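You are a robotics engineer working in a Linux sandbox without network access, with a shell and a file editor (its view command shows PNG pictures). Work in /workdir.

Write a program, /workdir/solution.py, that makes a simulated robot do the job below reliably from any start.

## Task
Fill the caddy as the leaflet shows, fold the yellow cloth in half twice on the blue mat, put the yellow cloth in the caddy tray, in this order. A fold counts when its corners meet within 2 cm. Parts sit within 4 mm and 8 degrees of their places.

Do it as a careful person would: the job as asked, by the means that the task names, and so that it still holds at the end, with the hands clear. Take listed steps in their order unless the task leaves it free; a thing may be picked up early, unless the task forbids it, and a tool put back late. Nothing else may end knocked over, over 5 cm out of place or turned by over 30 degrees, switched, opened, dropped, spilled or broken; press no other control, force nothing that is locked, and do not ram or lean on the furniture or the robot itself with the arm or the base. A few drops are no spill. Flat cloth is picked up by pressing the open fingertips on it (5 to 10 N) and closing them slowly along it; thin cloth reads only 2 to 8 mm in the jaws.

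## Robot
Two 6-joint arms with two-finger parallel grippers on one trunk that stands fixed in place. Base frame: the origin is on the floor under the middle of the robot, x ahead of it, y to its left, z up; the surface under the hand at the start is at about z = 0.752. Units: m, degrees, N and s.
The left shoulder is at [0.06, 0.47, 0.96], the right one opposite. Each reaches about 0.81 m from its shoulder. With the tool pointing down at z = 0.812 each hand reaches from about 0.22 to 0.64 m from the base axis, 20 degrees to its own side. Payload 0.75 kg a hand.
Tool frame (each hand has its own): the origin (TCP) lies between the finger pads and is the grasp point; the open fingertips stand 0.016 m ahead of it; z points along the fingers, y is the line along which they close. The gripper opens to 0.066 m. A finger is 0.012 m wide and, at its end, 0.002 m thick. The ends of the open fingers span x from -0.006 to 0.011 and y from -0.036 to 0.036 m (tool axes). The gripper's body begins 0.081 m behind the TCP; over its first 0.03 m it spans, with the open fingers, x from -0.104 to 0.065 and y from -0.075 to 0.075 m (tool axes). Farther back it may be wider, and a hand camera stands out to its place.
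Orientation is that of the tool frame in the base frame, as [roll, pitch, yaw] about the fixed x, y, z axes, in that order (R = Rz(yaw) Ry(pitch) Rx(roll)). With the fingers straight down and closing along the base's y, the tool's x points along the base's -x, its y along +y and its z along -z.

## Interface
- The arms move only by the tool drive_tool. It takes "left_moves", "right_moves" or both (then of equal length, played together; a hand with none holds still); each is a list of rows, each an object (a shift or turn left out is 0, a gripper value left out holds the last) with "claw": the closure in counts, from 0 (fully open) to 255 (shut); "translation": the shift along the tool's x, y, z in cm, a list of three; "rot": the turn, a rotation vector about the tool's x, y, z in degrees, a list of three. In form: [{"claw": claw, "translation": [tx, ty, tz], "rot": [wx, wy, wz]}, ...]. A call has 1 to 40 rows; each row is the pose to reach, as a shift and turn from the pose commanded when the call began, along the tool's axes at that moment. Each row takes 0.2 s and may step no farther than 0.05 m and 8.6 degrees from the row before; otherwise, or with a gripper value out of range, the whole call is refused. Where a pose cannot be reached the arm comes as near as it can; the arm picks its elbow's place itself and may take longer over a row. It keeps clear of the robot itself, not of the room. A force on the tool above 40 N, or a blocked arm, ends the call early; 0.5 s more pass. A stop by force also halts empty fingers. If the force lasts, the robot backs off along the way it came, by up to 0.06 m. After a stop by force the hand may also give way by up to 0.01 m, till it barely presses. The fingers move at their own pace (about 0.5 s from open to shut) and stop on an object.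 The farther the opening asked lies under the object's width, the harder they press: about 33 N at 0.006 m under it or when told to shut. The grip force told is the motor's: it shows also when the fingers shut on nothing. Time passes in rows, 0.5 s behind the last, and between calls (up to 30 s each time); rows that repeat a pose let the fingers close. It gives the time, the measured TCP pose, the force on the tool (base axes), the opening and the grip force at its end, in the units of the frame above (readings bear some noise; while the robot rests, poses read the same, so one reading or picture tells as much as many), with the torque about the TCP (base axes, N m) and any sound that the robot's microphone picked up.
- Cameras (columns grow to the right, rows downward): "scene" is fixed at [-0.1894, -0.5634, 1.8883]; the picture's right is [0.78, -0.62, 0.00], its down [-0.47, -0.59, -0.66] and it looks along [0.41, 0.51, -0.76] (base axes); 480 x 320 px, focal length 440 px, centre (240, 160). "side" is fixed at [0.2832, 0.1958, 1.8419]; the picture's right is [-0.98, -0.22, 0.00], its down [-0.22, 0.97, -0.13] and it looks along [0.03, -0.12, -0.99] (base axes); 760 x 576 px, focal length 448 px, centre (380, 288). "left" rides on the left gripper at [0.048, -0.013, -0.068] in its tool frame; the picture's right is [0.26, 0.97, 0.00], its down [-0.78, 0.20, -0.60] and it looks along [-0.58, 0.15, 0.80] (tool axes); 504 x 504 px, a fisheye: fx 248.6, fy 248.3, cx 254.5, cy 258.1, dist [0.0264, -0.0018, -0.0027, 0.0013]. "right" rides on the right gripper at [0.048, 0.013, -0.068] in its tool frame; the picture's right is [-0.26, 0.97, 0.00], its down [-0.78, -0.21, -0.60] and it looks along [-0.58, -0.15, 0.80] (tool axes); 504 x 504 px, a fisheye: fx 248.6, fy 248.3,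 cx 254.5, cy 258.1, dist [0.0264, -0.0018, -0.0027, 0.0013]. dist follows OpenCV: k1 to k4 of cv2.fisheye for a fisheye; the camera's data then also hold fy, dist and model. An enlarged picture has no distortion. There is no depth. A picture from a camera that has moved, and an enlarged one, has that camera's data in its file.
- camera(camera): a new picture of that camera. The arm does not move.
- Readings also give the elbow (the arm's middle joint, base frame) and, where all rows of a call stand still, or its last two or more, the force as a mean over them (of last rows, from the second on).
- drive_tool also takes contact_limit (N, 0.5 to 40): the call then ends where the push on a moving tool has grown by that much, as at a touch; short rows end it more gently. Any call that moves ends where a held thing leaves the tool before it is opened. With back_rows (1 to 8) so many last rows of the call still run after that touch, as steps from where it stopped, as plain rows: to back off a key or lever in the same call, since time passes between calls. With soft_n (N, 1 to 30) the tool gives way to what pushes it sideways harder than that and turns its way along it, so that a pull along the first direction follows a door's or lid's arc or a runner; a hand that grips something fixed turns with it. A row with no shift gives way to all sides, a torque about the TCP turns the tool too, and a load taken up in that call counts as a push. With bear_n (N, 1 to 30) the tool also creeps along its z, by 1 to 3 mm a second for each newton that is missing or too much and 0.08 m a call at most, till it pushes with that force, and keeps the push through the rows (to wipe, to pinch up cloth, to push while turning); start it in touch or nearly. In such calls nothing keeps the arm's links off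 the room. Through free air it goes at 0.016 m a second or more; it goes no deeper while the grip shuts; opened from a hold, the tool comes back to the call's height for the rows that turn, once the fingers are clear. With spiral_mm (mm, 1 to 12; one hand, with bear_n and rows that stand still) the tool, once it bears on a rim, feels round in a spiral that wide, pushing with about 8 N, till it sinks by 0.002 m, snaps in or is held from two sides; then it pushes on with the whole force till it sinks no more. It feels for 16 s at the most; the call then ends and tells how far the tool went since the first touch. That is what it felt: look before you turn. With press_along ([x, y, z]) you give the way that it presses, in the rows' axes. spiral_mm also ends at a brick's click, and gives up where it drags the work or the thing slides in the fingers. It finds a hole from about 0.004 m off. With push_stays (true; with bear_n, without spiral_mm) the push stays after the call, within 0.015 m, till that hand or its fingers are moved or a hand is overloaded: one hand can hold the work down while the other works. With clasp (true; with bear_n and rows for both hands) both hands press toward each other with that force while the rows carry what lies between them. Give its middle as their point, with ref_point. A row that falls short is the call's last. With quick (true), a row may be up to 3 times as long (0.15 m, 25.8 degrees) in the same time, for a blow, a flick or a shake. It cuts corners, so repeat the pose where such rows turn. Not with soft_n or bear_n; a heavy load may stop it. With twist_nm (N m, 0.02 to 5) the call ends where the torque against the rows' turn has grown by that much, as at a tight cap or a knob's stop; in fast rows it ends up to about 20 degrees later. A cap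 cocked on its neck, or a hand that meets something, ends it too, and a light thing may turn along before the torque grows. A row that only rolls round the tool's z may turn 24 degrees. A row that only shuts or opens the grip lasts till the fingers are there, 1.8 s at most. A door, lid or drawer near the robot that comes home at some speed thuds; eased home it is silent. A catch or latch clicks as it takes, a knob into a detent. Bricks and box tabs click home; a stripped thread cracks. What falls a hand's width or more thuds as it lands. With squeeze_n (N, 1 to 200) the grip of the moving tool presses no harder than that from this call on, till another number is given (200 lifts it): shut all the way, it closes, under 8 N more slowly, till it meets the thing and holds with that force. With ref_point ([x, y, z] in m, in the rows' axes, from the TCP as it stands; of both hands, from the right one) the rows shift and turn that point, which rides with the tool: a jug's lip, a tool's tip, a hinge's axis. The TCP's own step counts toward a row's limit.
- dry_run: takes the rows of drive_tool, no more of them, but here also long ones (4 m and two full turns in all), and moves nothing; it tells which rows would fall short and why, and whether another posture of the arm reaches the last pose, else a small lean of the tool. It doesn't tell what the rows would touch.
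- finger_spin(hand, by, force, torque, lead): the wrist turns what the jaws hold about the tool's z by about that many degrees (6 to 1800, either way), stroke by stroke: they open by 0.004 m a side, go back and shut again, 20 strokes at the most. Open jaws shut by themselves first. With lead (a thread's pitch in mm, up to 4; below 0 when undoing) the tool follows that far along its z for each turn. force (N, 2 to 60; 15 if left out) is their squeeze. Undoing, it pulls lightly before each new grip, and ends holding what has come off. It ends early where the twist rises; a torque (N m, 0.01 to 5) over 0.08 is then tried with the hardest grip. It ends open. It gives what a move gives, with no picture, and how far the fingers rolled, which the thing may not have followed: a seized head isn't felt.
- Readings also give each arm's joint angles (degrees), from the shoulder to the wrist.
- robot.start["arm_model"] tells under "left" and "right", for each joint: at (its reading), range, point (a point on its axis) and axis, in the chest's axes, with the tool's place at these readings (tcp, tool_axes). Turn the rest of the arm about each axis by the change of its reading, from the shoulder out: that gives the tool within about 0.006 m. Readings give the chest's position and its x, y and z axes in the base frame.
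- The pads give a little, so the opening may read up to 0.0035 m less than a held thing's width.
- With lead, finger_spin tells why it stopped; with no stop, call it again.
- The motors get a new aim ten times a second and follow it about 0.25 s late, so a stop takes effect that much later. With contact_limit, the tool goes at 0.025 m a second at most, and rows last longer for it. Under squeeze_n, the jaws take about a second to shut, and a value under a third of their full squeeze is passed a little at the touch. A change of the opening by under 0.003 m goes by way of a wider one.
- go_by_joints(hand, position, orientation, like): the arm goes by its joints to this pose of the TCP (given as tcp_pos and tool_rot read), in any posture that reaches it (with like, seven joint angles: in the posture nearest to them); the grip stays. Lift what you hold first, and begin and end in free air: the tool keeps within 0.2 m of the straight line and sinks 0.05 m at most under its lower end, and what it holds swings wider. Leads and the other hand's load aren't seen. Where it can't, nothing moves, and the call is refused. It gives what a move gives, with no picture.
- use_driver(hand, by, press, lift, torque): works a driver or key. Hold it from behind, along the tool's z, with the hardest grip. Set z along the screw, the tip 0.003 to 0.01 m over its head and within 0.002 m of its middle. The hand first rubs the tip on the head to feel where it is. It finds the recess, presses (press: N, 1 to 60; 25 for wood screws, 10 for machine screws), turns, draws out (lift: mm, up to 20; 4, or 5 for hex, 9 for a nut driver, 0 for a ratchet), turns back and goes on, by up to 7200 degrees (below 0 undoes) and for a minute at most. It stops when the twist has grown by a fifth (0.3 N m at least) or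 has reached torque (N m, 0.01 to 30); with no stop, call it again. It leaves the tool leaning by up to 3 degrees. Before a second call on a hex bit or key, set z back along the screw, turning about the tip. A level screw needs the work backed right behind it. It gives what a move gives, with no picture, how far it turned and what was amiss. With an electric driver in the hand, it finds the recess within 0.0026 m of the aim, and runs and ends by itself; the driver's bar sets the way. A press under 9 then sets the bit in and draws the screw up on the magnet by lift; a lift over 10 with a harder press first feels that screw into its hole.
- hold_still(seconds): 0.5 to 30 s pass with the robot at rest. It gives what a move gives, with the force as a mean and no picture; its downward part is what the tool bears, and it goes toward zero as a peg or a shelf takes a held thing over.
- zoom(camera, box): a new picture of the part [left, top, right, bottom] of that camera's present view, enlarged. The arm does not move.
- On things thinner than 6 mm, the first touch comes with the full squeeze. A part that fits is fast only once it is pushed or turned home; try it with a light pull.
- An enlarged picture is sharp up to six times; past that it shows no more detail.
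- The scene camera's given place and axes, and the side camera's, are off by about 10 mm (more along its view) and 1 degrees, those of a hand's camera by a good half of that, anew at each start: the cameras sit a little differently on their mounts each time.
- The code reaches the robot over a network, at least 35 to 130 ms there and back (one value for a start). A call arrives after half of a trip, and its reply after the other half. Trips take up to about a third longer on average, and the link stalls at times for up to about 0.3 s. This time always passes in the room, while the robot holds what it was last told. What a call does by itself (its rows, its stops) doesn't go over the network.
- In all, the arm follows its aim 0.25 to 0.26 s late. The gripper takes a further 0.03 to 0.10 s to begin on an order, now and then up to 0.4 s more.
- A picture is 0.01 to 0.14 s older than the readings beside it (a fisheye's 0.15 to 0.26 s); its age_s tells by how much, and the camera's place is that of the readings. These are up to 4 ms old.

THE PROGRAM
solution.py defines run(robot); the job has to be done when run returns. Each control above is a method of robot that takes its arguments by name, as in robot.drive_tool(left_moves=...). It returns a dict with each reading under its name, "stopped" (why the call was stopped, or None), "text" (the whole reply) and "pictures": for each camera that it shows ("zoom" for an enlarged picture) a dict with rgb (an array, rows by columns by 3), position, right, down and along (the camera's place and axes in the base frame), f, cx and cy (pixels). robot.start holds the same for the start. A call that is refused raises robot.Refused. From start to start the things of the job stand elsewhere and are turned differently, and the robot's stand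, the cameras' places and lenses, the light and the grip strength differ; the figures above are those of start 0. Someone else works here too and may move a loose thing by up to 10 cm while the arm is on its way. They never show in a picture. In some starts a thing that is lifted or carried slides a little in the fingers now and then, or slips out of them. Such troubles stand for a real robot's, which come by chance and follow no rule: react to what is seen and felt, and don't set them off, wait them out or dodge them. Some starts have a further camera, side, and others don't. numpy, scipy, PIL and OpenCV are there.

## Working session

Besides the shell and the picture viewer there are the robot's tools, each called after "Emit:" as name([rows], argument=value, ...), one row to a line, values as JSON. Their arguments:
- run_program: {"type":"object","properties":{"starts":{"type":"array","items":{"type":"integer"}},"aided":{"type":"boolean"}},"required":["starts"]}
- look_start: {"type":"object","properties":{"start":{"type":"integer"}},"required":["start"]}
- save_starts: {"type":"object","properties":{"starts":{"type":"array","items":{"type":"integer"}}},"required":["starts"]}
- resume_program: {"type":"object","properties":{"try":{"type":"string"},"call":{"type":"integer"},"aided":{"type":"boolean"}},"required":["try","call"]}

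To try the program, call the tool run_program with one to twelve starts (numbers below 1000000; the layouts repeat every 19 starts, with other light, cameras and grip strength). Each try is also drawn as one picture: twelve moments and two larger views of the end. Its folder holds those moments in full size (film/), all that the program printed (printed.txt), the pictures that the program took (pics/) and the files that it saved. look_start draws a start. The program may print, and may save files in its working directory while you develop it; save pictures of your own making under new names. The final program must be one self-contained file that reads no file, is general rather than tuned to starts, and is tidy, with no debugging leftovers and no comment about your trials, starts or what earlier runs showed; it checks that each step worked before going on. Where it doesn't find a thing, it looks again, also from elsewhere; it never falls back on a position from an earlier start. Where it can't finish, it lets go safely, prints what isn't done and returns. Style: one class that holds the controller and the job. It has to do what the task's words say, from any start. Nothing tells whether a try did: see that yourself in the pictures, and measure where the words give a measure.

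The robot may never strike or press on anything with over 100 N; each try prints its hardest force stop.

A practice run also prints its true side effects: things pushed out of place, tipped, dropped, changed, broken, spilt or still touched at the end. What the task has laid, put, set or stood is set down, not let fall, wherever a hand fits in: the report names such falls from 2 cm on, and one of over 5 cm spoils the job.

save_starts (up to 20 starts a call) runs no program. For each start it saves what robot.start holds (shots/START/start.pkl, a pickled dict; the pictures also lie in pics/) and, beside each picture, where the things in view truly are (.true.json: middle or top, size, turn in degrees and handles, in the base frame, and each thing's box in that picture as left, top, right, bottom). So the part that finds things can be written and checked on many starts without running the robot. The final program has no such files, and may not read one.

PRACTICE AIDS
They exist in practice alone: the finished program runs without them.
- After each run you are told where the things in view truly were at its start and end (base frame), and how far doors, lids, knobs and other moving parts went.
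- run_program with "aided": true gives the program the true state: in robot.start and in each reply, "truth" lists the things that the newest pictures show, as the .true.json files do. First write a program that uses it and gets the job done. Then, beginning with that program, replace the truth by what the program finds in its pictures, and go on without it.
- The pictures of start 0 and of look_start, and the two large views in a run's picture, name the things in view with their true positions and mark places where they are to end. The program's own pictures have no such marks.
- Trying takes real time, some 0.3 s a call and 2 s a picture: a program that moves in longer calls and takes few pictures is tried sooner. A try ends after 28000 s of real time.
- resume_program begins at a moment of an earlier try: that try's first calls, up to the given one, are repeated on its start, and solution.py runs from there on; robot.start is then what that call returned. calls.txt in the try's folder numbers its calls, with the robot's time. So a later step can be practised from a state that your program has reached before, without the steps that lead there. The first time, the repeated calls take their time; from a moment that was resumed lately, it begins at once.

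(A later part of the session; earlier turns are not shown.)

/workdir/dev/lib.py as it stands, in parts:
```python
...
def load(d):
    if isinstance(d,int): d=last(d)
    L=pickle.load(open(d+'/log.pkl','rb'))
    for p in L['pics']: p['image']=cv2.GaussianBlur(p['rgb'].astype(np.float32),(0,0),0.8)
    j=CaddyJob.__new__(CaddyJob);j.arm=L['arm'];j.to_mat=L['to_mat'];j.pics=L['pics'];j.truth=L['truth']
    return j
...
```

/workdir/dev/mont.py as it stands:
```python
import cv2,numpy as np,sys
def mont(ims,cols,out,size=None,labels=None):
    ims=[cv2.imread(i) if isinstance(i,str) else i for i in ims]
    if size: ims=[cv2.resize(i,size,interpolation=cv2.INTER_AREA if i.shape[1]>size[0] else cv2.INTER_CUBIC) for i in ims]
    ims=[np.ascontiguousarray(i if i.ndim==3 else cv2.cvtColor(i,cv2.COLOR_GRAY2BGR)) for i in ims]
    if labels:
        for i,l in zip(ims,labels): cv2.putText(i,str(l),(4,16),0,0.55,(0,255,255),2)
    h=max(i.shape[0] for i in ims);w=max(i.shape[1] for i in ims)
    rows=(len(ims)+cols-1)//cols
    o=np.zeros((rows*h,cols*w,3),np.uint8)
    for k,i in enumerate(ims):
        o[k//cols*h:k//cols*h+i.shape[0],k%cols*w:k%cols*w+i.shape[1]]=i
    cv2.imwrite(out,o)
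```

```bash
cd /workdir && cat src/a_head.py src/b_geo.py src/d_arm.py src/e_setup.py
```

```text
"""Fill the cleaning caddy, fold the yellow cloth twice on the mat and put it in the tray.

All positions are in the mat's frame: the origin lies under the middle of the mat, x points away
from the robot, y to its left and z is the height above the floor. The hand cameras see the mat's
edges, and from them each arm learns how its true pose differs from its readings.
"""
from types import SimpleNamespace

import cv2
import numpy as np
from scipy import ndimage
from scipy.optimize import least_squares
from scipy.spatial.transform import Rotation

HANDS = ("left", "right")
SIDE = {"left": 1, "right": -1}
JOINTS = [0, 1, 3, 4, 5, 6]
UP = np.array([0.0, 0.0, 1.0])

TABLE_TOP, MAT_TOP, MAT_HALF, MAT_ROUND = 0.750, 0.752, 0.184, 0.0155
FULL_GAP, TIP_AHEAD, TIP_CORNER = 0.066, 0.016, 0.0058
WRIST_BEHIND, WRIST_REACH = 0.2, 0.575

# Half the band in which each joint sticks.
FRICTION = np.radians([0.22, 0.62, 0.38, 0.10, 0.08, 0.22])

# Prior of an arm's pose error: joint zeros, base shift and tilt, tool shift and tilt, outward shift.
ERROR_MEAN = np.r_[np.zeros(8), -0.002, np.zeros(4), -0.002, 0, 0, -0.0023]
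ERROR_SPREAD = np.r_[np.radians([3, 0.3, 0.7, 2.2, 1.3, 2.2]), 0.025, 0.025, 0.003, np.radians([0.3, 0.3]),
                     0.002, 0.002, 0.0012, np.radians([0.4, 0.4]), 0.0008]


def rot(vector):
    return cv2.Rodrigues(np.asarray(vector, float))[0]


def turn_of(matrix):
    return Rotation.from_matrix(matrix).as_rotvec()


def unit(vector):
    return vector / (np.linalg.norm(vector, axis=-1, keepdims=True) + 1e-12)


def heading(vector):
    return np.degrees(np.arctan2(vector[1], vector[0]))


def along(degrees):
    return np.array([np.cos(np.radians(degrees)), np.sin(np.radians(degrees))])


def wrap(degrees, period=360):
    return (degrees + period / 2) % period - period / 2


def at(xy, z):
    return np.array([xy[0], xy[1], z])


def frame(yaw=0.0, tilt=0.0, toward=None):
    """Tool axes: fingers down, the camera looking along yaw, then leaned towards a heading."""
    lean = np.radians(tilt) * at(along((yaw if toward is None else toward) - 90), 0)
    return rot(lean) @ rot(UP * np.radians(yaw)) @ np.diag([-1.0, 1.0, -1.0])


def box_distance(xy, half, radius):
    """Signed distance from the outline of a rectangle with rounded corners."""
    q = np.abs(xy) - (np.asarray(half) - radius)
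    return np.linalg.norm(np.maximum(q, 0), axis=-1) + np.minimum(q.max(-1), 0) - radius


def lens(picture, angle):
    k = picture["dist"]
    return 1 + k[0] * angle ** 2 + k[1] * angle ** 4 + k[2] * angle ** 6 + k[3] * angle ** 8


def project(picture, points):
    """Pixel indices (column, row) of points."""
    x, y, z = np.moveaxis((np.asarray(points) - picture["eye"]) @ picture["axes"], -1, 0)
    if picture.get("model") == "fisheye":
        radius = np.hypot(x, y) + 1e-12
        angle = np.arctan2(radius, z)
        bounded = np.minimum(angle, 1.4)
        scale = angle * lens(picture, bounded) / radius
    else:
        scale = 1 / np.maximum(z, 1e-3)
    return np.stack([picture["f"] * x * scale + picture["cx"],
                     picture.get("fy", picture["f"]) * y * scale + picture["cy"]], -1) - 0.5


def rays(picture, pixels):
    """Unit directions through pixel indices."""
    pixels = np.asarray(pixels, float) + 0.5
    x = (pixels[..., 0] - picture["cx"]) / picture["f"]
    y = (pixels[..., 1] - picture["cy"]) / picture.get("fy", picture["f"])
    radius = np.hypot(x, y) + 1e-12
    angle = np.arctan(radius)
    if picture.get("model") == "fisheye":
        for _ in range(5):
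            angle = radius / lens(picture, angle)
    sine = np.sin(angle) / radius
    return np.stack([x * sine, y * sine, np.cos(angle)], -1) @ picture["axes"].T


def on_plane(picture, pixels, z):
    """Where the rays through pixels meet a level plane."""
    way = rays(picture, pixels)
    return picture["eye"][:2] + way[..., :2] * (z - picture["eye"][2]) / np.minimum(way[..., 2:], -0.02)


def sample(image, pixels):
    """Bilinear samples of an image, zero outside of it."""
    flat = np.asarray(pixels, np.float32).reshape(-1, 2)
    padded = np.resize(flat, (-(-len(flat) // 1024), 1024, 2))
    values = cv2.remap(image, padded, None, cv2.INTER_LINEAR)
    return values.reshape(-1, *image.shape[2:])[:len(flat)].reshape(*pixels.shape[:-1], *image.shape[2:])


def blobs(mask, least):
    """The connected parts of a mask that have some size, the largest first."""
    _, labels, stats, _ = cv2.connectedComponentsWithStats(mask.astype(np.uint8))
    return [labels == k for k in 1 + np.argsort(-stats[1:, 4]) if stats[k, 4] >= least]


def opened(mask, size=3):
    return cv2.morphologyEx(mask.astype(np.uint8), cv2.MORPH_OPEN, np.ones((size, size), np.uint8)) > 0


def outline(mask):
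    """Boundary pixels of a mask and the outward normals there."""
    found = cv2.findContours(mask.astype(np.uint8), cv2.RETR_LIST, cv2.CHAIN_APPROX_NONE)[0]
    if not found:
        return np.zeros((0, 2)), np.zeros((0, 2))
    pixels = np.concatenate([c[:, 0] for c in found])
    rows, columns = np.gradient(cv2.GaussianBlur(mask.astype(np.float32), (0, 0), 2))
    return pixels.astype(float), -unit(np.stack([columns, rows], -1)[pixels[:, 1], pixels[:, 0]])


def mat_mask(image):
    """The blue mat: the largest blue patch and all others of the same tint."""
    total = image.sum(2) + 10
    parts = blobs(opened(((image[..., 2] - image[..., 0]) / total > 0.15) & (total > 80)), 150)
    tints = [unit(np.median(image[part], 0)) for part in parts]
    return sum((p for p, t in zip(parts, tints) if np.abs(t - tints[0]).max() < 0.045),
               np.zeros(total.shape)) > 0


def mat_edge(image):
    """Sub-pixel points where the mat borders on the bare table."""
    mask = mat_mask(image)
    if not mask.any():
        return np.zeros((0, 2))
    pixels, normals = outline(mask)
    steps = np.arange(-4, 5.01, 0.5)
    colours = sample(image, pixels[:, None] + steps[:, None] * normals[:, None])
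    inner, outer = colours[:, 0], colours[:, -1]
    good = ((outer[:, 0] - outer[:, 2] > 0.02 * outer.sum(1)) & (outer[:, 0] > 1.5 * inner[:, 0])
            & (outer[:, 2] > 0.5 * outer[:, 0])
            & (np.abs(unit(inner) - unit(np.median(image[mask], 0))).max(1) < 0.06))
    blue = (colours[..., 2] - colours[..., 0])[good]
    share = np.clip((blue - blue[:, -1:]) / (blue[:, :1] - blue[:, -1:] + 1e-6), 0, 1)
    return pixels[good] + (steps[0] + (share[:, 1:] + share[:, :-1]).sum(1) / 4)[:, None] * normals[good]


class CaddyJob:
    """The controller of the two arms and the job that it does with them."""

    def __init__(self, robot):
        self.robot = robot
        self.now = robot.start
        self.to_mat = (np.eye(3), np.zeros(3))
        self.arm = {hand: self.new_arm(hand) for hand in HANDS}
        self.take(robot.start)

    # Arm model

    def new_arm(self, hand):
        model, chest = self.now["arm_model"][hand], np.array(self.now["chest position"])
        position, axes = self.reading(hand)
        camera = self.now["pictures"][hand]
        eye = axes.T @ (camera["position"] - position)
        angles = np.radians(model["at"])[JOINTS]
        return SimpleNamespace(
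            zero=angles, axes=unit(np.array(model["axis"])[JOINTS]),
            points=np.array(model["point"])[JOINTS] + chest, tcp=np.array(model["tcp"]) + chest,
            frame=Rotation.from_matrix(np.transpose(model["tool_axes"])).as_matrix(),
            limits=np.radians(model["range"])[JOINTS], q=angles, slack=np.zeros(6),
            error=ERROR_MEAN.copy(), doubt=np.diag(ERROR_SPREAD ** 2),
            eye_read=eye, eye=eye, eye_axes=axes.T @ self.camera_axes(camera))

    @staticmethod
    def camera_axes(picture):
        return Rotation.from_matrix(np.stack([picture[k] for k in ("right", "down", "along")], 1)).as_matrix()

    def reading(self, hand):
        axes = Rotation.from_euler("xyz", self.now[hand + "_tool_rot"], degrees=True).as_matrix()
        return np.array(self.now[hand + "_tcp_pos"]), axes

    def forward(self, hand, q):
        """Tool position, axes and Jacobian in the base frame, as the motors would read them."""
        arm = self.arm[hand]
        turn, shift = np.eye(3), np.zeros(3)
        axes, points = np.zeros((6, 3)), np.zeros((6, 3))
        for k in range(6):
            axes[k], points[k] = turn @ arm.axes[k], turn @ arm.points[k] + shift
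            step = rot(axes[k] * (q[k] - arm.zero[k]))
            turn, shift = step @ turn, step @ (shift - points[k]) + points[k]
        position = turn @ arm.tcp + shift
        return position, turn @ arm.frame, np.r_[np.cross(axes, position - points).T, axes.T]

    def expected(self, hand, q):
        """Pose without errors in the mat's frame, its Jacobian, and how the error terms move it."""
        position, axes, jacobian = self.forward(hand, q)
        turn, shift = self.to_mat
        lever, axes, none = turn @ (position - self.arm[hand].points[1]), turn @ axes, np.zeros((3, 3))
        jacobian = np.r_[turn @ jacobian[:3], turn @ jacobian[3:]]
        terms = np.c_[jacobian, np.r_[np.eye(3), none], np.r_[np.cross(np.eye(3), lever).T, np.eye(3)][:, :2],
                      np.r_[axes, none], np.r_[none, axes][:, :2],
                      np.r_[unit((lever - WRIST_BEHIND * axes[:, 2])[:2]), np.zeros(4)]]
        return turn @ position + shift, axes, jacobian, terms

    def true_pose(self, hand, q):
        position, axes, jacobian, terms = self.expected(hand, q)
        twist = terms @ self.arm[hand].error
        return position + twist[:3], rot(twist[3:]) @ axes, jacobian

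    def pose(self, hand):
        """Best knowledge of where the tool truly is."""
        return self.true_pose(hand, self.arm[hand].q)[:2]

    @staticmethod
    def solve(model, position, axes, q):
        """Joint angles at which a model takes a pose, and by how much it misses."""
        for _ in range(25):
            here, held, jacobian = model(q)
            miss = np.r_[position - here, turn_of(axes @ held.T)]
            if np.abs(miss).max() < 3e-5:
                break
            q = q + np.clip(np.linalg.solve(jacobian.T @ jacobian + 1e-5 * np.eye(6), jacobian.T @ miss), -0.4, 0.4)
        return q, np.abs(miss).max()

    def shoulder(self, hand):
        return self.to_mat[0] @ self.arm[hand].points[1] + self.to_mat[1] + self.arm[hand].error[6:9]

    def outward(self, hand, point):
        """Heading from the shoulder to a point."""
        return heading(point[:2] - self.shoulder(hand)[:2])

    def lean(self, hand, point, toward=None, most=60):
        """The least tilt towards a heading with which the tool reaches a point, or None."""
        toward = self.outward(hand, point) if toward is None else toward
        for tilt in range(0, most + 1):
            if np.linalg.norm(point - WRIST_BEHIND * frame(toward, tilt)[:, 2] - self.shoulder(hand)) < WRIST_REACH:
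                return tilt
        return None

    def note(self, hand, position, axes, guess):
        """Follow a new reading of the tool's pose."""
        self.arm[hand].q = self.solve(lambda q: self.forward(hand, q), position, axes, guess)[0]

    def take(self, reply):
        self.now = reply
        for hand in HANDS:
            self.note(hand, *self.reading(hand), np.radians(reply[hand + "_joint angles"])[JOINTS])

    def gap(self, hand):
        return self.now[hand + "_finger_gap"]

    # Motion

    def aim(self, hand, q, slack):
        """The pose to command so that the joints come to rest at q against sag and friction."""
        position, axes, _ = self.forward(hand, q)
        stretch = np.linalg.norm((position - 0.12 * axes[:, 2] - self.arm[hand].points[1])[:2]) - 0.45
        sag = np.radians([0, -1.1 - 3.5 * stretch, -0.3, 0, -0.2, 0])
        return self.forward(hand, q + sag + slack)[:2]

    def joint_path(self, hand, poses):
        """Joint angles and friction slack for each of a row of true poses."""
        arm = self.arm[hand]
        q, slack, steps = arm.q, arm.slack, []
        for position, axes in poses:
            goal, miss = self.solve(lambda angles: self.true_pose(hand, angles), position, axes, q)
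            if miss > 0.002 or (goal < arm.limits[:, 0] + 0.02).any() or (goal > arm.limits[:, 1] - 0.02).any():
                raise RuntimeError(f"the {hand} hand cannot reach {np.round(position, 3)}")
            slack = np.clip(np.clip(slack, -FRICTION, FRICTION) + 8 * (goal - q), -FRICTION, FRICTION)
            q = goal
            steps.append((q, slack))
        return steps

    def spaced(self, paths, pace):
        """Poses along straight lines through the hands' way points, one per row, eased at the ends."""
        points = {hand: [self.pose(hand)] + list(path) for hand, path in paths.items()}
        costs = np.max([[max(np.linalg.norm(b[0] - a[0]) / pace,
                             np.degrees(np.linalg.norm(turn_of(b[1] @ a[1].T))) / min(6.5, 220 * pace), 1e-6)
                         for a, b in zip(path, path[1:])] for path in points.values()], 0)
        weights = np.ones(int(costs.sum()) + 2)
        weights[[0, -1]] = 0.5
        marks = np.interp(np.cumsum(weights) / weights.sum() * costs.sum(), np.r_[0, np.cumsum(costs)],
                          np.arange(len(costs) + 1))
        result = {hand: [] for hand in paths}
        for hand, path in points.items():
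            for mark in marks:
                k = min(int(mark), len(costs) - 1)
                (a, first), (b, second), share = path[k], path[k + 1], mark - k
                result[hand].append((a + share * (b - a), rot(share * turn_of(second @ first.T)) @ first))
        return result

    def drive(self, poses, gaps=None, **options):
        """One call through rows of true poses, with an opening for each row; tells if it ran to its end."""
        plans, moves = {}, {}
        for hand, row_poses in poses.items():
            arm = self.arm[hand]
            steps = self.joint_path(hand, row_poses)
            origin, axes = self.aim(hand, arm.q, arm.slack)
            aims = [self.aim(hand, q, slack) for q, slack in steps]
            rows = [{"translation": (100 * axes.T @ (p - origin)).tolist(),
                     "rot": np.degrees(turn_of(axes.T @ r)).tolist()} for p, r in aims]
            for row, gap in zip(rows, (gaps or {}).get(hand, [])):
                row["claw"] = int(round(255 * np.clip(1 - gap / FULL_GAP, 0, 1)))
            plans[hand], moves[hand + "_moves"] = (arm.q, *steps[-1]), rows
        self.take(self.robot.drive_tool(**moves, **options))
        for hand, (before, goal, slack) in plans.items():
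            arm = self.arm[hand]
            sliding = np.abs(arm.q - before) > np.radians(0.15)
            arm.slack = np.where(sliding | bool(self.now["stopped"]), slack,
                                 np.clip(goal + slack - arm.q, -FRICTION, FRICTION))
        return not self.now["stopped"]

    def follow(self, paths, pace=0.035, rest=0, gap=None, **options):
        """Move one or both hands through way points; pace is the length of a row."""
        poses = {hand: rows + rows[-1:] * rest for hand, rows in self.spaced(paths, pace).items()}
        for first in range(0, len(next(iter(poses.values()))), 40):
            part = {hand: rows[first:first + 40] for hand, rows in poses.items()}
            gaps = None if gap is None else {hand: [gap] * len(rows) for hand, rows in part.items()}
            if not self.drive(part, gaps, **options):
                return False
        return True

    def move(self, hand, position, axes=None, **options):
        return self.follow({hand: [(position, self.pose(hand)[1] if axes is None else axes)]}, **options)

    def settle(self, goals, within=0.001, tries=3):
        """Correct what friction has left between the hands and their goals."""
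        for _ in range(tries):
            off = {hand: [goal] for hand, goal in goals.items()
                   if np.linalg.norm(self.pose(hand)[0] - goal[0]) > within
                   or np.linalg.norm(turn_of(self.pose(hand)[1] @ goal[1].T)) > 10 * within}
            if not off:
                return
            self.follow(off, pace=0.01, rest=1)

    def jaws(self, hands, gap, rows=1, **options):
        """Take the fingers to an opening over so many rows, with the arms still."""
        moves = {hand + "_moves": [{"claw": int(round(255 * np.clip(1 - g / FULL_GAP, 0, 1)))}
                                   for g in np.linspace(self.gap(hand), gap, rows + 1)[1:]] for hand in hands}
        self.take(self.robot.drive_tool(**moves, **options))

    def pressed(self, hand):
        """Allow for the way by which the command lies beyond a surface that the tool presses on."""
        arm = self.arm[hand]
        down = np.linalg.solve(self.forward(hand, arm.q)[2], np.r_[-UP, 0, 0, 0])
        arm.slack = np.clip(0.01 * 8 * down, -FRICTION, FRICTION) + down * max(self.now[hand + "_force"][2], 0) / 900

    # Seeing

    def snap(self, camera, box=None):
        if box is None:
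            picture = dict(self.robot.camera(camera=camera)["pictures"][camera])
        else:
            picture = dict(self.robot.zoom(camera=camera, box=[int(round(b)) for b in box])["pictures"]["zoom"])
        picture.update(image=cv2.GaussianBlur(picture["rgb"].astype(np.float32), (0, 0), 0.8), camera=camera,
                       eye=np.array(picture["position"]), axes=self.camera_axes(picture))
        if camera in HANDS:
            arm = self.arm[camera]
            axes = picture["axes"] @ arm.eye_axes.T
            self.note(camera, picture["eye"] - axes @ arm.eye_read, axes, arm.q)
            picture["gap"] = self.gap(camera)
            self.place_eye(picture, *self.pose(camera))
        return picture

    def place_eye(self, picture, position, axes):
        arm = self.arm[picture["camera"]]
        picture.update(eye=position + axes @ arm.eye, axes=axes @ arm.eye_axes, tool=(position, axes))

    def look(self, hand, box=None):
        """A picture from a hand whose pose has been corrected by the mat's edges in it."""
        picture = self.snap(hand, box)
        self.learn_pose(picture)
        return picture

    def learn_pose(self, picture):
        """Kalman update of an arm's pose error from the mat's edges."""
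        hand, edge = picture["camera"], mat_edge(picture["image"])
        arm = self.arm[hand]
        picture["edge_fit"] = 0.0
        if len(edge) < 60:
            return
        edge = edge[::len(edge) // 250 + 1]
        position, axes, _, terms = self.expected(hand, arm.q)
        prior = terms @ arm.error
        spread = terms @ arm.doubt @ terms.T + np.diag([3e-4] * 3 + [1e-3] * 3) ** 2
        root = np.linalg.cholesky(spread)
        seen = rays(picture, edge) @ picture["axes"]

        def misfit(x):
            twist = prior + root @ x
            self.place_eye(picture, position + twist[:3], rot(twist[3:]) @ axes)
            way = seen @ picture["axes"].T
            steep = np.maximum(-way[:, 2], 0.05)
            reach = (picture["eye"][2] - MAT_TOP) / steep
            off = box_distance(picture["eye"][:2] + way[:, :2] * reach[:, None], MAT_HALF, MAT_ROUND)
            return off / reach * np.sqrt(steep) * 250

        x, weight = np.zeros(6), np.sqrt(12 / len(edge)) / 0.15
        for scale in (30, 8, 2, 0.6):
            def residuals(y):
                off = misfit(y)
                return np.r_[weight * np.sign(off) * scale * np.sqrt(np.log1p((off / scale) ** 2)), y]
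            fit = least_squares(residuals, x, method="lm", max_nfev=120)
            x = fit.x
        picture["edge_fit"] = np.mean(np.abs(misfit(x)) < 0.8)
        picture["surprise"] = np.linalg.norm(x)
        if picture["edge_fit"] < 0.6 or picture["surprise"] > 9:
            picture["edge_fit"] = 0.0
            misfit(np.zeros(6))
            return
        gain = arm.doubt @ terms.T @ np.linalg.inv(spread)
        left_over = root @ np.linalg.inv(fit.jac.T @ fit.jac) @ root.T
        arm.error = arm.error + gain @ root @ x
        arm.doubt = arm.doubt - gain @ (spread - left_over) @ gain.T

    def learn_eye(self, hand):
        """Find the hand camera's true place from the two fingertips as seen against the mat."""
        arm = self.arm[hand]
        picture = self.snap(hand, [105, 100, 405, 400])
        image = picture["image"]
        mat = np.median(image[mat_mask(image)], 0)
        dark = opened((image[..., 2] < 0.66 * mat[2]) & (image[..., 2] - image[..., 0] < 0.45 * (mat[2] - mat[0]))
                      & (image[..., 0] < image[..., 2] + 6))
        rows, columns = np.nonzero(sum(blobs(dark, 4000), np.zeros(dark.shape)))
        way = rays(picture, np.c_[columns, rows]) @ picture["tool"][1]
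        slope = way[:, :2] / way[:, 2:]
        ahead = np.array([TIP_CORNER, 0, TIP_AHEAD]) - arm.eye_read
        across = slope[:, 1] - ahead[1] / ahead[2]
        tips = []
        for side in (-1, 1):
            near = slope[(side * across > 0) & (slope[:, 0] < -0.15)]
            if not len(near):
                return False
            tips.append(near[np.argmax(near[:, 0] - side * near[:, 1])])
        depth = (self.gap(hand) + 0.0002) / (tips[1][1] - tips[0][1])
        eye = np.array([TIP_CORNER, 0, TIP_AHEAD]) - depth * np.r_[np.mean(tips, 0), 1]
        if np.linalg.norm(eye - arm.eye_read) > 0.035 or abs(tips[1][0] - tips[0][0]) > 0.04:
            return False
        arm.eye = eye
        return True

    # Getting ready

    def locate_mat(self, picture):
        """Put the origin at the middle of the mat, roughly, as a picture shows it."""
        mask = mat_mask(picture["image"])
        if mask.sum() < 600:
            return False
        xy = on_plane(picture, outline(mask)[0], MAT_TOP)
        middle, size, angle = cv2.minAreaRect(xy.astype(np.float32))
        if min(size) < 1.4 * MAT_HALF or max(size) > 2.7 * MAT_HALF:
            return False
        turn = rot(-UP * np.radians(wrap(angle, 90)))
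        self.to_mat = (turn @ self.to_mat[0], turn @ (self.to_mat[1] - at(middle, 0)))
        return True

    def park_pose(self, hand):
        return at(self.shoulder(hand)[:2] + [0.3, -0.08 * SIDE[hand]], 1.03), frame(-15 * SIDE[hand])

    def park(self, *hands):
        """Take hands up and back to their own sides."""
        self.follow({hand: [(at(self.pose(hand)[0], max(self.pose(hand)[0][2], 0.93)), self.pose(hand)[1]),
                            self.park_pose(hand)] for hand in hands})

    def get_ready(self):
        """Find the mat and calibrate both hands over it."""
        self.park(*HANDS)
        fixed = [name for name in ("side", "scene") if name in self.robot.start["pictures"]]
        if not any(self.locate_mat(self.snap(name)) for name in fixed):
            for hand in HANDS:
                self.move(hand, at(self.shoulder(hand)[:2] + [0.33, -0.33 * SIDE[hand]], 1.06), frame(), rest=2)
                found = self.locate_mat(self.snap(hand))
                self.park(hand)
                if found:
                    break
            else:
                raise RuntimeError("the blue mat was not found")
        for hand in ("right", "left"):
            side = SIDE[hand]
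            for x, y, z, yaw in ((-0.09, -0.04, 0.93, 0), (-0.06, 0, 0.91, -20), (-0.1, 0.03, 0.92, -40)):
                spot = np.array([x, y if hand == "right" else y + 0.06, z])
                self.move(hand, spot, frame(side * yaw, self.lean(hand, spot), self.outward(hand, spot)), rest=2)
                if self.learn_eye(hand):
                    break
            else:
                raise RuntimeError(f"the {hand} fingertips were not found in the hand's camera")
            self.look(hand)
            if hand == "right":
                self.park(hand)
```

```bash
cd /workdir && cat dev/dbg.py dev/lib.py dev/build.sh dev/v.py dev/e6.py
```

```text
import pickle, os, time, traceback
np.set_printoptions(precision=4, suppress=True, linewidth=200)
OUT = open('out.txt', 'w')
def say(*a): print(*a, file=OUT, flush=True)
def mm(v): return np.round(np.asarray(v) * 1000, 1)
class Dbg(CaddyJob):
    n = 0; pics = []; truth = None
    def snap(self, camera, box=None):
        p = super().snap(camera, box)
        p['q'] = self.arm[camera].q.copy() if camera in HANDS else None
        p['n'] = len(self.pics); p['t'] = self.now['time_s']; self.pics.append(p)
        return p
    def take(self, reply):
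        super().take(reply)
        if reply.get('truth'): self.truth = {**(self.truth or {}), **{t['name']: t for t in reply['truth']}}
        if reply.get('stopped'): say('   stopped', reply['time_s'], reply['stopped'][:90])
    def learn_pose(self, p):
        a = self.pose(p['camera']); super().learn_pose(p); b = self.pose(p['camera'])
        say('   look', p['n'], p['camera'], 'fit %.2f sur %.1f' % (p['edge_fit'], p.get('surprise', 0)), 'd', mm(b[0] - a[0]), np.degrees(turn_of(b[1] @ a[1].T)).round(2))
    def origin(self): return at(self.truth['blue mat']['top'], 0)
    def show(self, h, tag=''):
        r = self.now; say(tag, 't', r['time_s'], h, mm(self.pose(h)[0]), 'F', r[h + '_force'], 'gap', r[h + '_finger_gap'], r[h + '_gripper_force'])
    def top(self, c=(0, 0), half=0.27, cam='side', z=0.76):
        p = self.fixed[cam]; P = at(c, z); P = self.to_mat[0].T @ (P - self.to_mat[1])
        d = P - p['position']; z = d @ p['along']; u = p['f'] * (d @ p['right']) / z + p['cx']; v = p['f'] * (d @ p['down']) / z + p['cy']; k = p['f'] * half / z
        H, W = p['rgb'].shape[:2]
        return self.snap(cam, [max(0, u - k), max(0, v - k), min(W, u + k), min(H, v + k)])
    def checkpoint(self, name):
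        self.take(self.robot.hold_still(seconds=0.5))
        d = {k: v for k, v in self.__dict__.items() if k not in ('robot', 'now')}
        pickle.dump(d, open(f'ck_{name}.pkl', 'wb')); say('CHECKPOINT', name, self.now['time_s'])
    @classmethod
    def begin(cls, robot, ck=None):
        if ck is None:
            j = cls(robot); j.fixed = {k: v for k, v in robot.start['pictures'].items() if k not in HANDS}; return j
        j = cls.__new__(cls); j.__dict__.update(pickle.load(open(ck, 'rb'))); j.robot = robot; j.take(robot.start); return j
    def dump(self):
        pickle.dump(dict(pics=[{k: v for k, v in p.items() if k != 'image'} for p in self.pics], arm=self.arm, to_mat=self.to_mat, truth=self.truth), open('log.pkl', 'wb'))
def run(robot):
    j = Dbg.begin(robot, globals().get('CK'))
    try: experiment(j)
    except Exception: say(traceback.format_exc()); print('EXC')
    j.dump()
import sys,glob,pickle,os
sys.path.insert(0,'/workdir/dev')
from mont import mont
exec(''.join(open(f).read() for f in sorted(glob.glob('/workdir/src/*.py'))))
np.set_printoptions(precision=2,suppress=True,linewidth=200)
def last(s): return sorted(glob.glob(f'/workdir/runs/*_start{s}'))[-1]
def load(d):
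    if isinstance(d,int): d=last(d)
    L=pickle.load(open(d+'/log.pkl','rb'))
    for p in L['pics']: p['image']=cv2.GaussianBlur(p['rgb'].astype(np.float32),(0,0),0.8)
    j=CaddyJob.__new__(CaddyJob);j.arm=L['arm'];j.to_mat=L['to_mat'];j.pics=L['pics'];j.truth=L['truth']
    return j
def bgr(p,g=0.8): return np.ascontiguousarray((255*(p['rgb'][...,::-1]/255.)**g).astype('uint8'))
#!/bin/bash
# usage: build.sh experiment.py
cd /workdir; cat $(ls src/*.py | grep -v z_run) dev/dbg.py $1 > solution.py; python3 -m py_compile solution.py
from lib import *
a=sys.argv[1];d=last(int(a)) if a.isdigit() else a
j=load(d);I=eval(sys.argv[2]) if len(sys.argv)>2 else range(len(j.pics));I=[i%len(j.pics) for i in I if i<len(j.pics)]
S=int(sys.argv[3]) if len(sys.argv)>3 else 400
def fit(im):
    k=S/max(im.shape[:2]);return cv2.resize(im,None,fx=k,fy=k,interpolation=cv2.INTER_AREA)
mont([fit(bgr(j.pics[i])) for i in I],min(len(I),1600//S),'v/a.png',labels=[f"{i} {j.pics[i]['t']}" for i in I])
def cl(j):
    j.top((0.05,0.1),0.33)
    c=j.truth['yellow cloth'];C=np.array(c['own_corners'])-j.origin();say('cloth',mm(C).round().astype(int).tolist(),c['lies_open'],c['top_z']);return C
def pinch(j,h,xy,yaw,gap=0.04,z=MAT_TOP,force=7):
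    p=at(xy,z+TIP_AHEAD);tilt=j.lean(h,p,yaw);R=frame(yaw,tilt);p=at(xy,z)-R[:,2]*TIP_AHEAD
    j.follow({h:[(at(j.pose(h)[0],max(j.pose(h)[0][2],0.87)),j.pose(h)[1]),(p+UP*.09,R),(p+UP*.015,R)]},gap=gap,rest=1);j.settle({h:(p+UP*.015,R)},0.002)
    j.move(h,p-UP*0.02,R,pace=0.004,contact_limit=5);j.show(h,'touch');say('tip z',mm(j.pose(h)[0]+j.pose(h)[1][:,2]*TIP_AHEAD),tilt)
    j.jaws([h],0,rows=10,bear_n=force);j.jaws([h],0,rows=2);j.show(h,'shut');j.pressed(h)
    return p,R
def experiment(j):
    j.get_ready();h='left'
    for p,yaw in(([-.12,.26,1.0],-60),([0.02,.3,1.0],-90),([-.05,.2,1.05],0)):
        j.move(h,np.array(p),frame(yaw),rest=2);j.look(h)
    j.park(h);C=cl(j);j.checkpoint('ready')
    c=C[2];m=C.mean(0);g=c[:2]+unit(m[:2]-c[:2])*0.02
    p,R=pinch(j,h,g,j.outward(h,g),z=TABLE_TOP);j.snap(h)
    j.move(h,p+UP*0.03,R,rest=1);j.show(h,'up');j.snap(h);cl(j)
    j.move(h,p+UP*0.15+[-.03,0,0],R,rest=1);j.show(h,'up');j.top((0.05,0.2),0.33,'scene',.9)
    j.move(h,np.array([0,0.1,1.12]),frame(-40,25),rest=5);j.show(h,'up');j.top((0,0.1),0.3,'scene',.95);cl(j)
    j.move(h,np.array([0.1,0.1,0.85]),frame(-40,25));j.move(h,np.array([0.0,-0.05,0.79]),frame(-50,35),rest=2);j.show(h,'drag');j.top((0,0.1),0.3,'scene');
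    j.jaws([h],0.03,2);j.park(h);cl(j)
```

View /workdir/start0/pics/000_side.png

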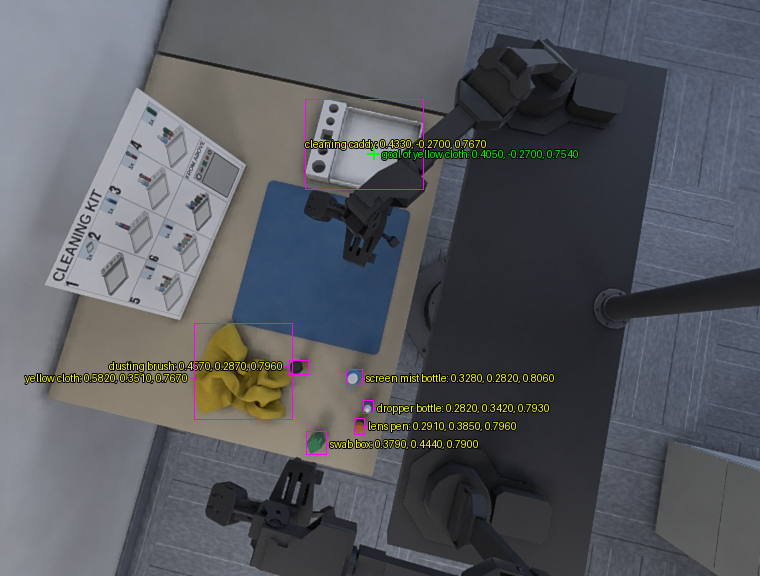

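```bash
cd /workdir && cat runs/009_start3/out.txt; ls runs/009_start3 runs/009_start3/*/ | head -60; cat shots/3/pics/*side*.true.json | head -c 3500; python3 dev/v.py 3 "range(8,20)" 400
```

```text
   look 2 right fit 1.00 sur 1.2 d [10.2 -2.2  0.7] [-0.25  0.23  2.63]
   look 4 left fit 1.00 sur 0.9 d [11.1 -5.7  0.1] [ 0.98 -0.52 -1.58]
   look 5 left fit 0.92 sur 2.5 d [-0.6  2.3 -0.1] [ 1.15  0.41 -0.15]
   look 6 left fit 0.92 sur 1.6 d [0.2 1.5 0.2] [ 0.06 -0.01 -0.02]
   look 7 left fit 0.99 sur 1.3 d [-0.8  0.5 -0.1] [-0.    0.02  0.02]
cloth [[6, 385, 757], [35, 306, 751], [177, 268, 751], [157, 431, 769]] 0.32 0.812
CHECKPOINT ready 27.5
   stopped 33.2 stopped in row 8 (left hand): the force on the tool changed by as much as was asked; the c
touch t 33.2 left [163.1 280.2 767.7] F [0.5, -0.3, 2.7] gap 0.04 0.0
tip z [164.3 279.8 751.8] 4
shut t 37.3 left [170.4 277.6 767.1] F [-3.3, 1.6, 8.9] gap 0.0037 29.2
up t 38.7 left [157.5 283.  792.1] F [6.7, -0.6, -1.7] gap 0.0037 29.4
cloth [[5, 385, 757], [34, 305, 751], [175, 279, 785], [223, 452, 751]] 0.32 0.822
up t 40.8 left [132.7 284.3 915.9] F [0.1, 0.3, -2.1] gap 0.0037 29.1
up t 44.6 left [  -1.2   98.  1117.2] F [0.9, 0.4, -1.9] gap 0.0037 29.1
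cloth [[34, 146, 789], [-58, 140, 884], [12, 84, 1117], [66, 82, 925]] 0.12 1.131
drag t 50.0 left [  4.2 -50.1 788.7] F [-1.8, 2.9, -0.2] gap 0.0037 29.2
cloth [[80, 176, 754], [-13, 165, 758], [17, -77, 773], [82, 60, 753]] 0.34 0.807
runs/009_start3:
calls.txt
ck_ready.pkl
film
film.png
log.pkl
out.txt
pics
printed.txt
solution.py

runs/009_start3/film/:
00_0s.png
01_7s.png
02_14s.png
03_20s.png
04_26s.png
05_33s.png
06_33s.png
07_39s.png
08_45s.png
09_50s.png
10_56s.png
11_56s.png

runs/009_start3/pics/:
000_left.json
000_left.png
000_right.json
000_right.png
000_scene.json
000_scene.png
000_side.json
000_side.png
002_side.json
002_side.png
005_zoom.json
005_zoom.png
006_right.json
006_right.png
010_zoom.json
010_zoom.png
011_left.json
011_left.png
013_left.json
013_left.png
016_left.json
016_left.png
018_left.json
018_left.png
021_zoom.json
021_zoom.png
028_left.json
028_left.png
031_left.json
031_left.png
032_zoom.json
032_zoom.png
034_zoom.json
034_zoom.png
{"time_s": 0.0, "things": [{"name": "screen mist bottle", "centre": [0.319, 0.275, 0.806], "size": [0.032, 0.032, 0.112], "yaw": 108.0, "tilt": 0, "foot_top_z": [0.75, 0.862], "box": [238, 268, 267, 300]}, {"name": "dusting brush", "centre": [0.279, 0.461, 0.796], "size": [0.03, 0.03, 0.093], "yaw": -12.0, "tilt": 0, "foot_top_z": [0.75, 0.843], "box": [140, 222, 174, 253]}, {"name": "swab box", "centre": [0.307, 0.341, 0.79], "size": [0.026, 0.026, 0.08], "yaw": 126.0, "tilt": 0, "foot_top_z": [0.75, 0.83], "box": [206, 254, 234, 281]}, {"name": "lens pen", "centre": [0.364, 0.424, 0.796], "size": [0.02, 0.02, 0.092], "yaw": -70.0, "tilt": 0, "foot_top_z": [0.75, 0.842], "box": [193, 200, 218, 229]}, {"name": "dropper bottle", "centre": [0.374, 0.321, 0.793], "size": [0.023, 0.023, 0.086], "yaw": -69.0, "tilt":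 0, "foot_top_z": [0.75, 0.836], "box": [246, 235, 265, 258]}, {"name": "yellow cloth", "centre": [0.585, 0.385, 0.767], "corners": [[0.476, 0.425, 0.757], [0.496, 0.336, 0.754], [0.674, 0.347, 0.751], [0.641, 0.499, 0.753]], "top_z": 0.812, "own_corners": [[0.476, 0.425, 0.757], [0.505, 0.346, 0.751], [0.647, 0.308, 0.751], [0.627, 0.471, 0.769]], "lies_open": 0.32, "box": [253, 90, 364, 197]}, {"name": "blue mat", "top": [0.47, 0.04, 0.752], "size": [0.36, 0.36], "yaw": -90.0}, {"name": "caddy tray", "top": [0.405, -0.27, 0.754], "size": [0.19, 0.19], "yaw": -90.0}, {"name": "cleaning caddy", "centre": [0.433, -0.27, 0.767], "size": [0.2, 0.256, 0.034], "yaw": -90.0, "tilt": 0, "foot_top_z": [0.75, 0.784], "box": [458, 334, 649, 537]}]}
```

View /workdir/v/a.png

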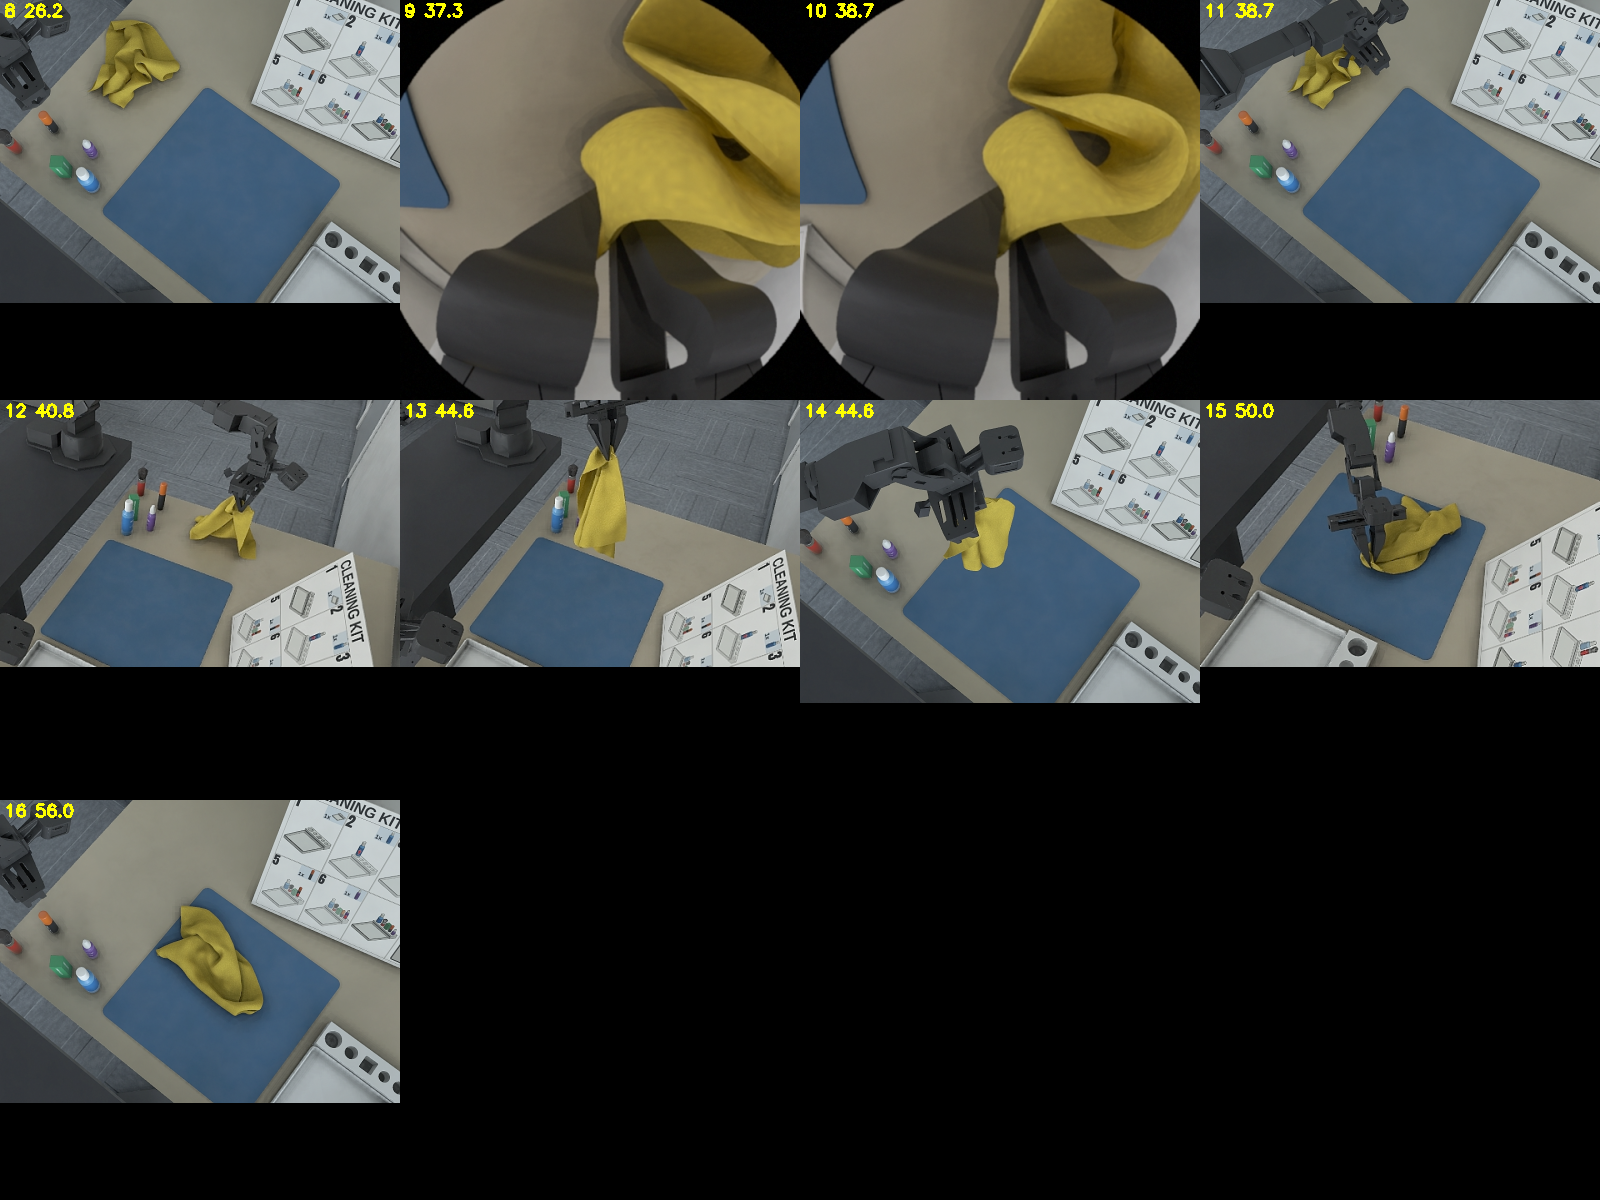

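```bash
cd /workdir && cat runs/009_start3/calls.txt | cut -c1-150 | head -50; python3 - <<'E'
import json,glob,numpy as np
for s in range(19):
    t=json.load(open(glob.glob(f'shots/{s}/pics/*side*.true.json')[0]))
    T={x['name']:x for x in t['things']}
    c=T['yellow cloth'];o=np.array(T['blue mat']['top']);o[2]=0
    print(s,((np.array(c['own_corners'])-o)*1000).round().astype(int).tolist(),c['lies_open'],c['top_z'], o[:2])
E
```

```text
1 3.2 s drive_tool
2 3.4 s camera
3 7.1 s drive_tool
4 7.2 s zoom
5 7.3 s camera
6 10.6 s drive_tool
7 14.1 s drive_tool
8 14.2 s zoom
9 14.4 s camera
10 17.5 s drive_tool
11 17.6 s camera
12 19.9 s drive_tool
13 20.0 s camera
14 24.2 s drive_tool
15 24.3 s camera
16 26.2 s drive_tool
17 26.3 s zoom
18 27.5 s hold_still
19 31.0 s drive_tool
20 33.2 s drive_tool
21 36.1 s drive_tool
22 37.3 s drive_tool
23 37.5 s camera
24 38.7 s drive_tool
25 38.8 s camera
26 39.0 s zoom
27 40.8 s drive_tool
28 40.9 s zoom
29 44.6 s drive_tool
30 44.7 s zoom
31 44.9 s zoom
32 47.5 s drive_tool
33 50.0 s drive_tool
34 50.1 s zoom
35 51.7 s drive_tool
36 56.0 s drive_tool
37 56.1 s zoom
0 [[0, 376, 751], [8, 272, 751], [193, 209, 751], [197, 414, 751]] 0.38 0.805 [0.47 0.04]
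1 [[-16, 381, 751], [-6, 273, 751], [151, 220, 751], [153, 342, 805]] 0.3 0.806 [0.47 0.04]
2 [[0, 376, 751], [8, 272, 751], [193, 209, 751], [197, 414, 751]] 0.38 0.805 [0.47 0.04]
3 [[6, 385, 757], [35, 306, 751], [177, 268, 751], [157, 431, 769]] 0.32 0.812 [0.47 0.04]
4 [[-15, 346, 757], [23, 306, 751], [172, 287, 751], [118, 439, 774]] 0.28 0.807 [0.47 0.04]
5 [[-22, 382, 761], [-6, 267, 751], [137, 205, 751], [73, 341, 806]] 0.27 0.808 [0.47 0.04]
6 [[-1, 382, 751], [15, 282, 751], [158, 214, 751], [52, 397, 754]] 0.27 0.797 [0.47 0.04]
7 [[-11, 375, 759], [32, 309, 751], [171, 253, 751], [167, 432, 751]] 0.27 0.811 [0.47 0.04]
8 [[0, 376, 751], [8, 272, 751], [193, 209, 751], [197, 414, 751]] 0.38 0.805 [0.47 0.04]
9 [[-10, 365, 753], [17, 263, 751], [135, 197, 751], [164, 331, 788]] 0.29 0.805 [0.47 0.04]
10 [[-31, 372, 751], [-1, 274, 751], [175, 246, 751], [139, 403, 751]] 0.33 0.806 [0.47 0.09]
11 [[7, 407, 751], [27, 288, 751], [142, 243, 751], [98, 436, 756]] 0.24 0.824 [ 0.42 -0.01]
12 [[-24, 367, 751], [19, 267, 751], [145, 196, 751], [65, 362, 789]] 0.3 0.803 [0.47 0.04]
13 [[-9, 395, 751], [20, 286, 751], [168, 221, 751], [155, 401, 751]] 0.28 0.807 [0.47 0.04]
14 [[0, 376, 751], [8, 271, 751], [193, 208, 751], [197, 414, 751]] 0.38 0.805 [0.47 0.04]
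15 [[0, 376, 751], [8, 271, 751], [193, 208, 751], [197, 414, 751]] 0.38 0.805 [0.47 0.04]
16 [[0, 376, 751], [8, 271, 751], [193, 208, 751], [197, 414, 751]] 0.38 0.805 [0.47 0.04]
17 [[0, 376, 751], [8, 272, 751], [193, 209, 751], [197, 414, 751]] 0.38 0.805 [0.47 0.04]
18 [[-25, 369, 757], [11, 293, 751], [140, 245, 751], [151, 435, 751]] 0.34 0.808 [0.42 0.09]
```

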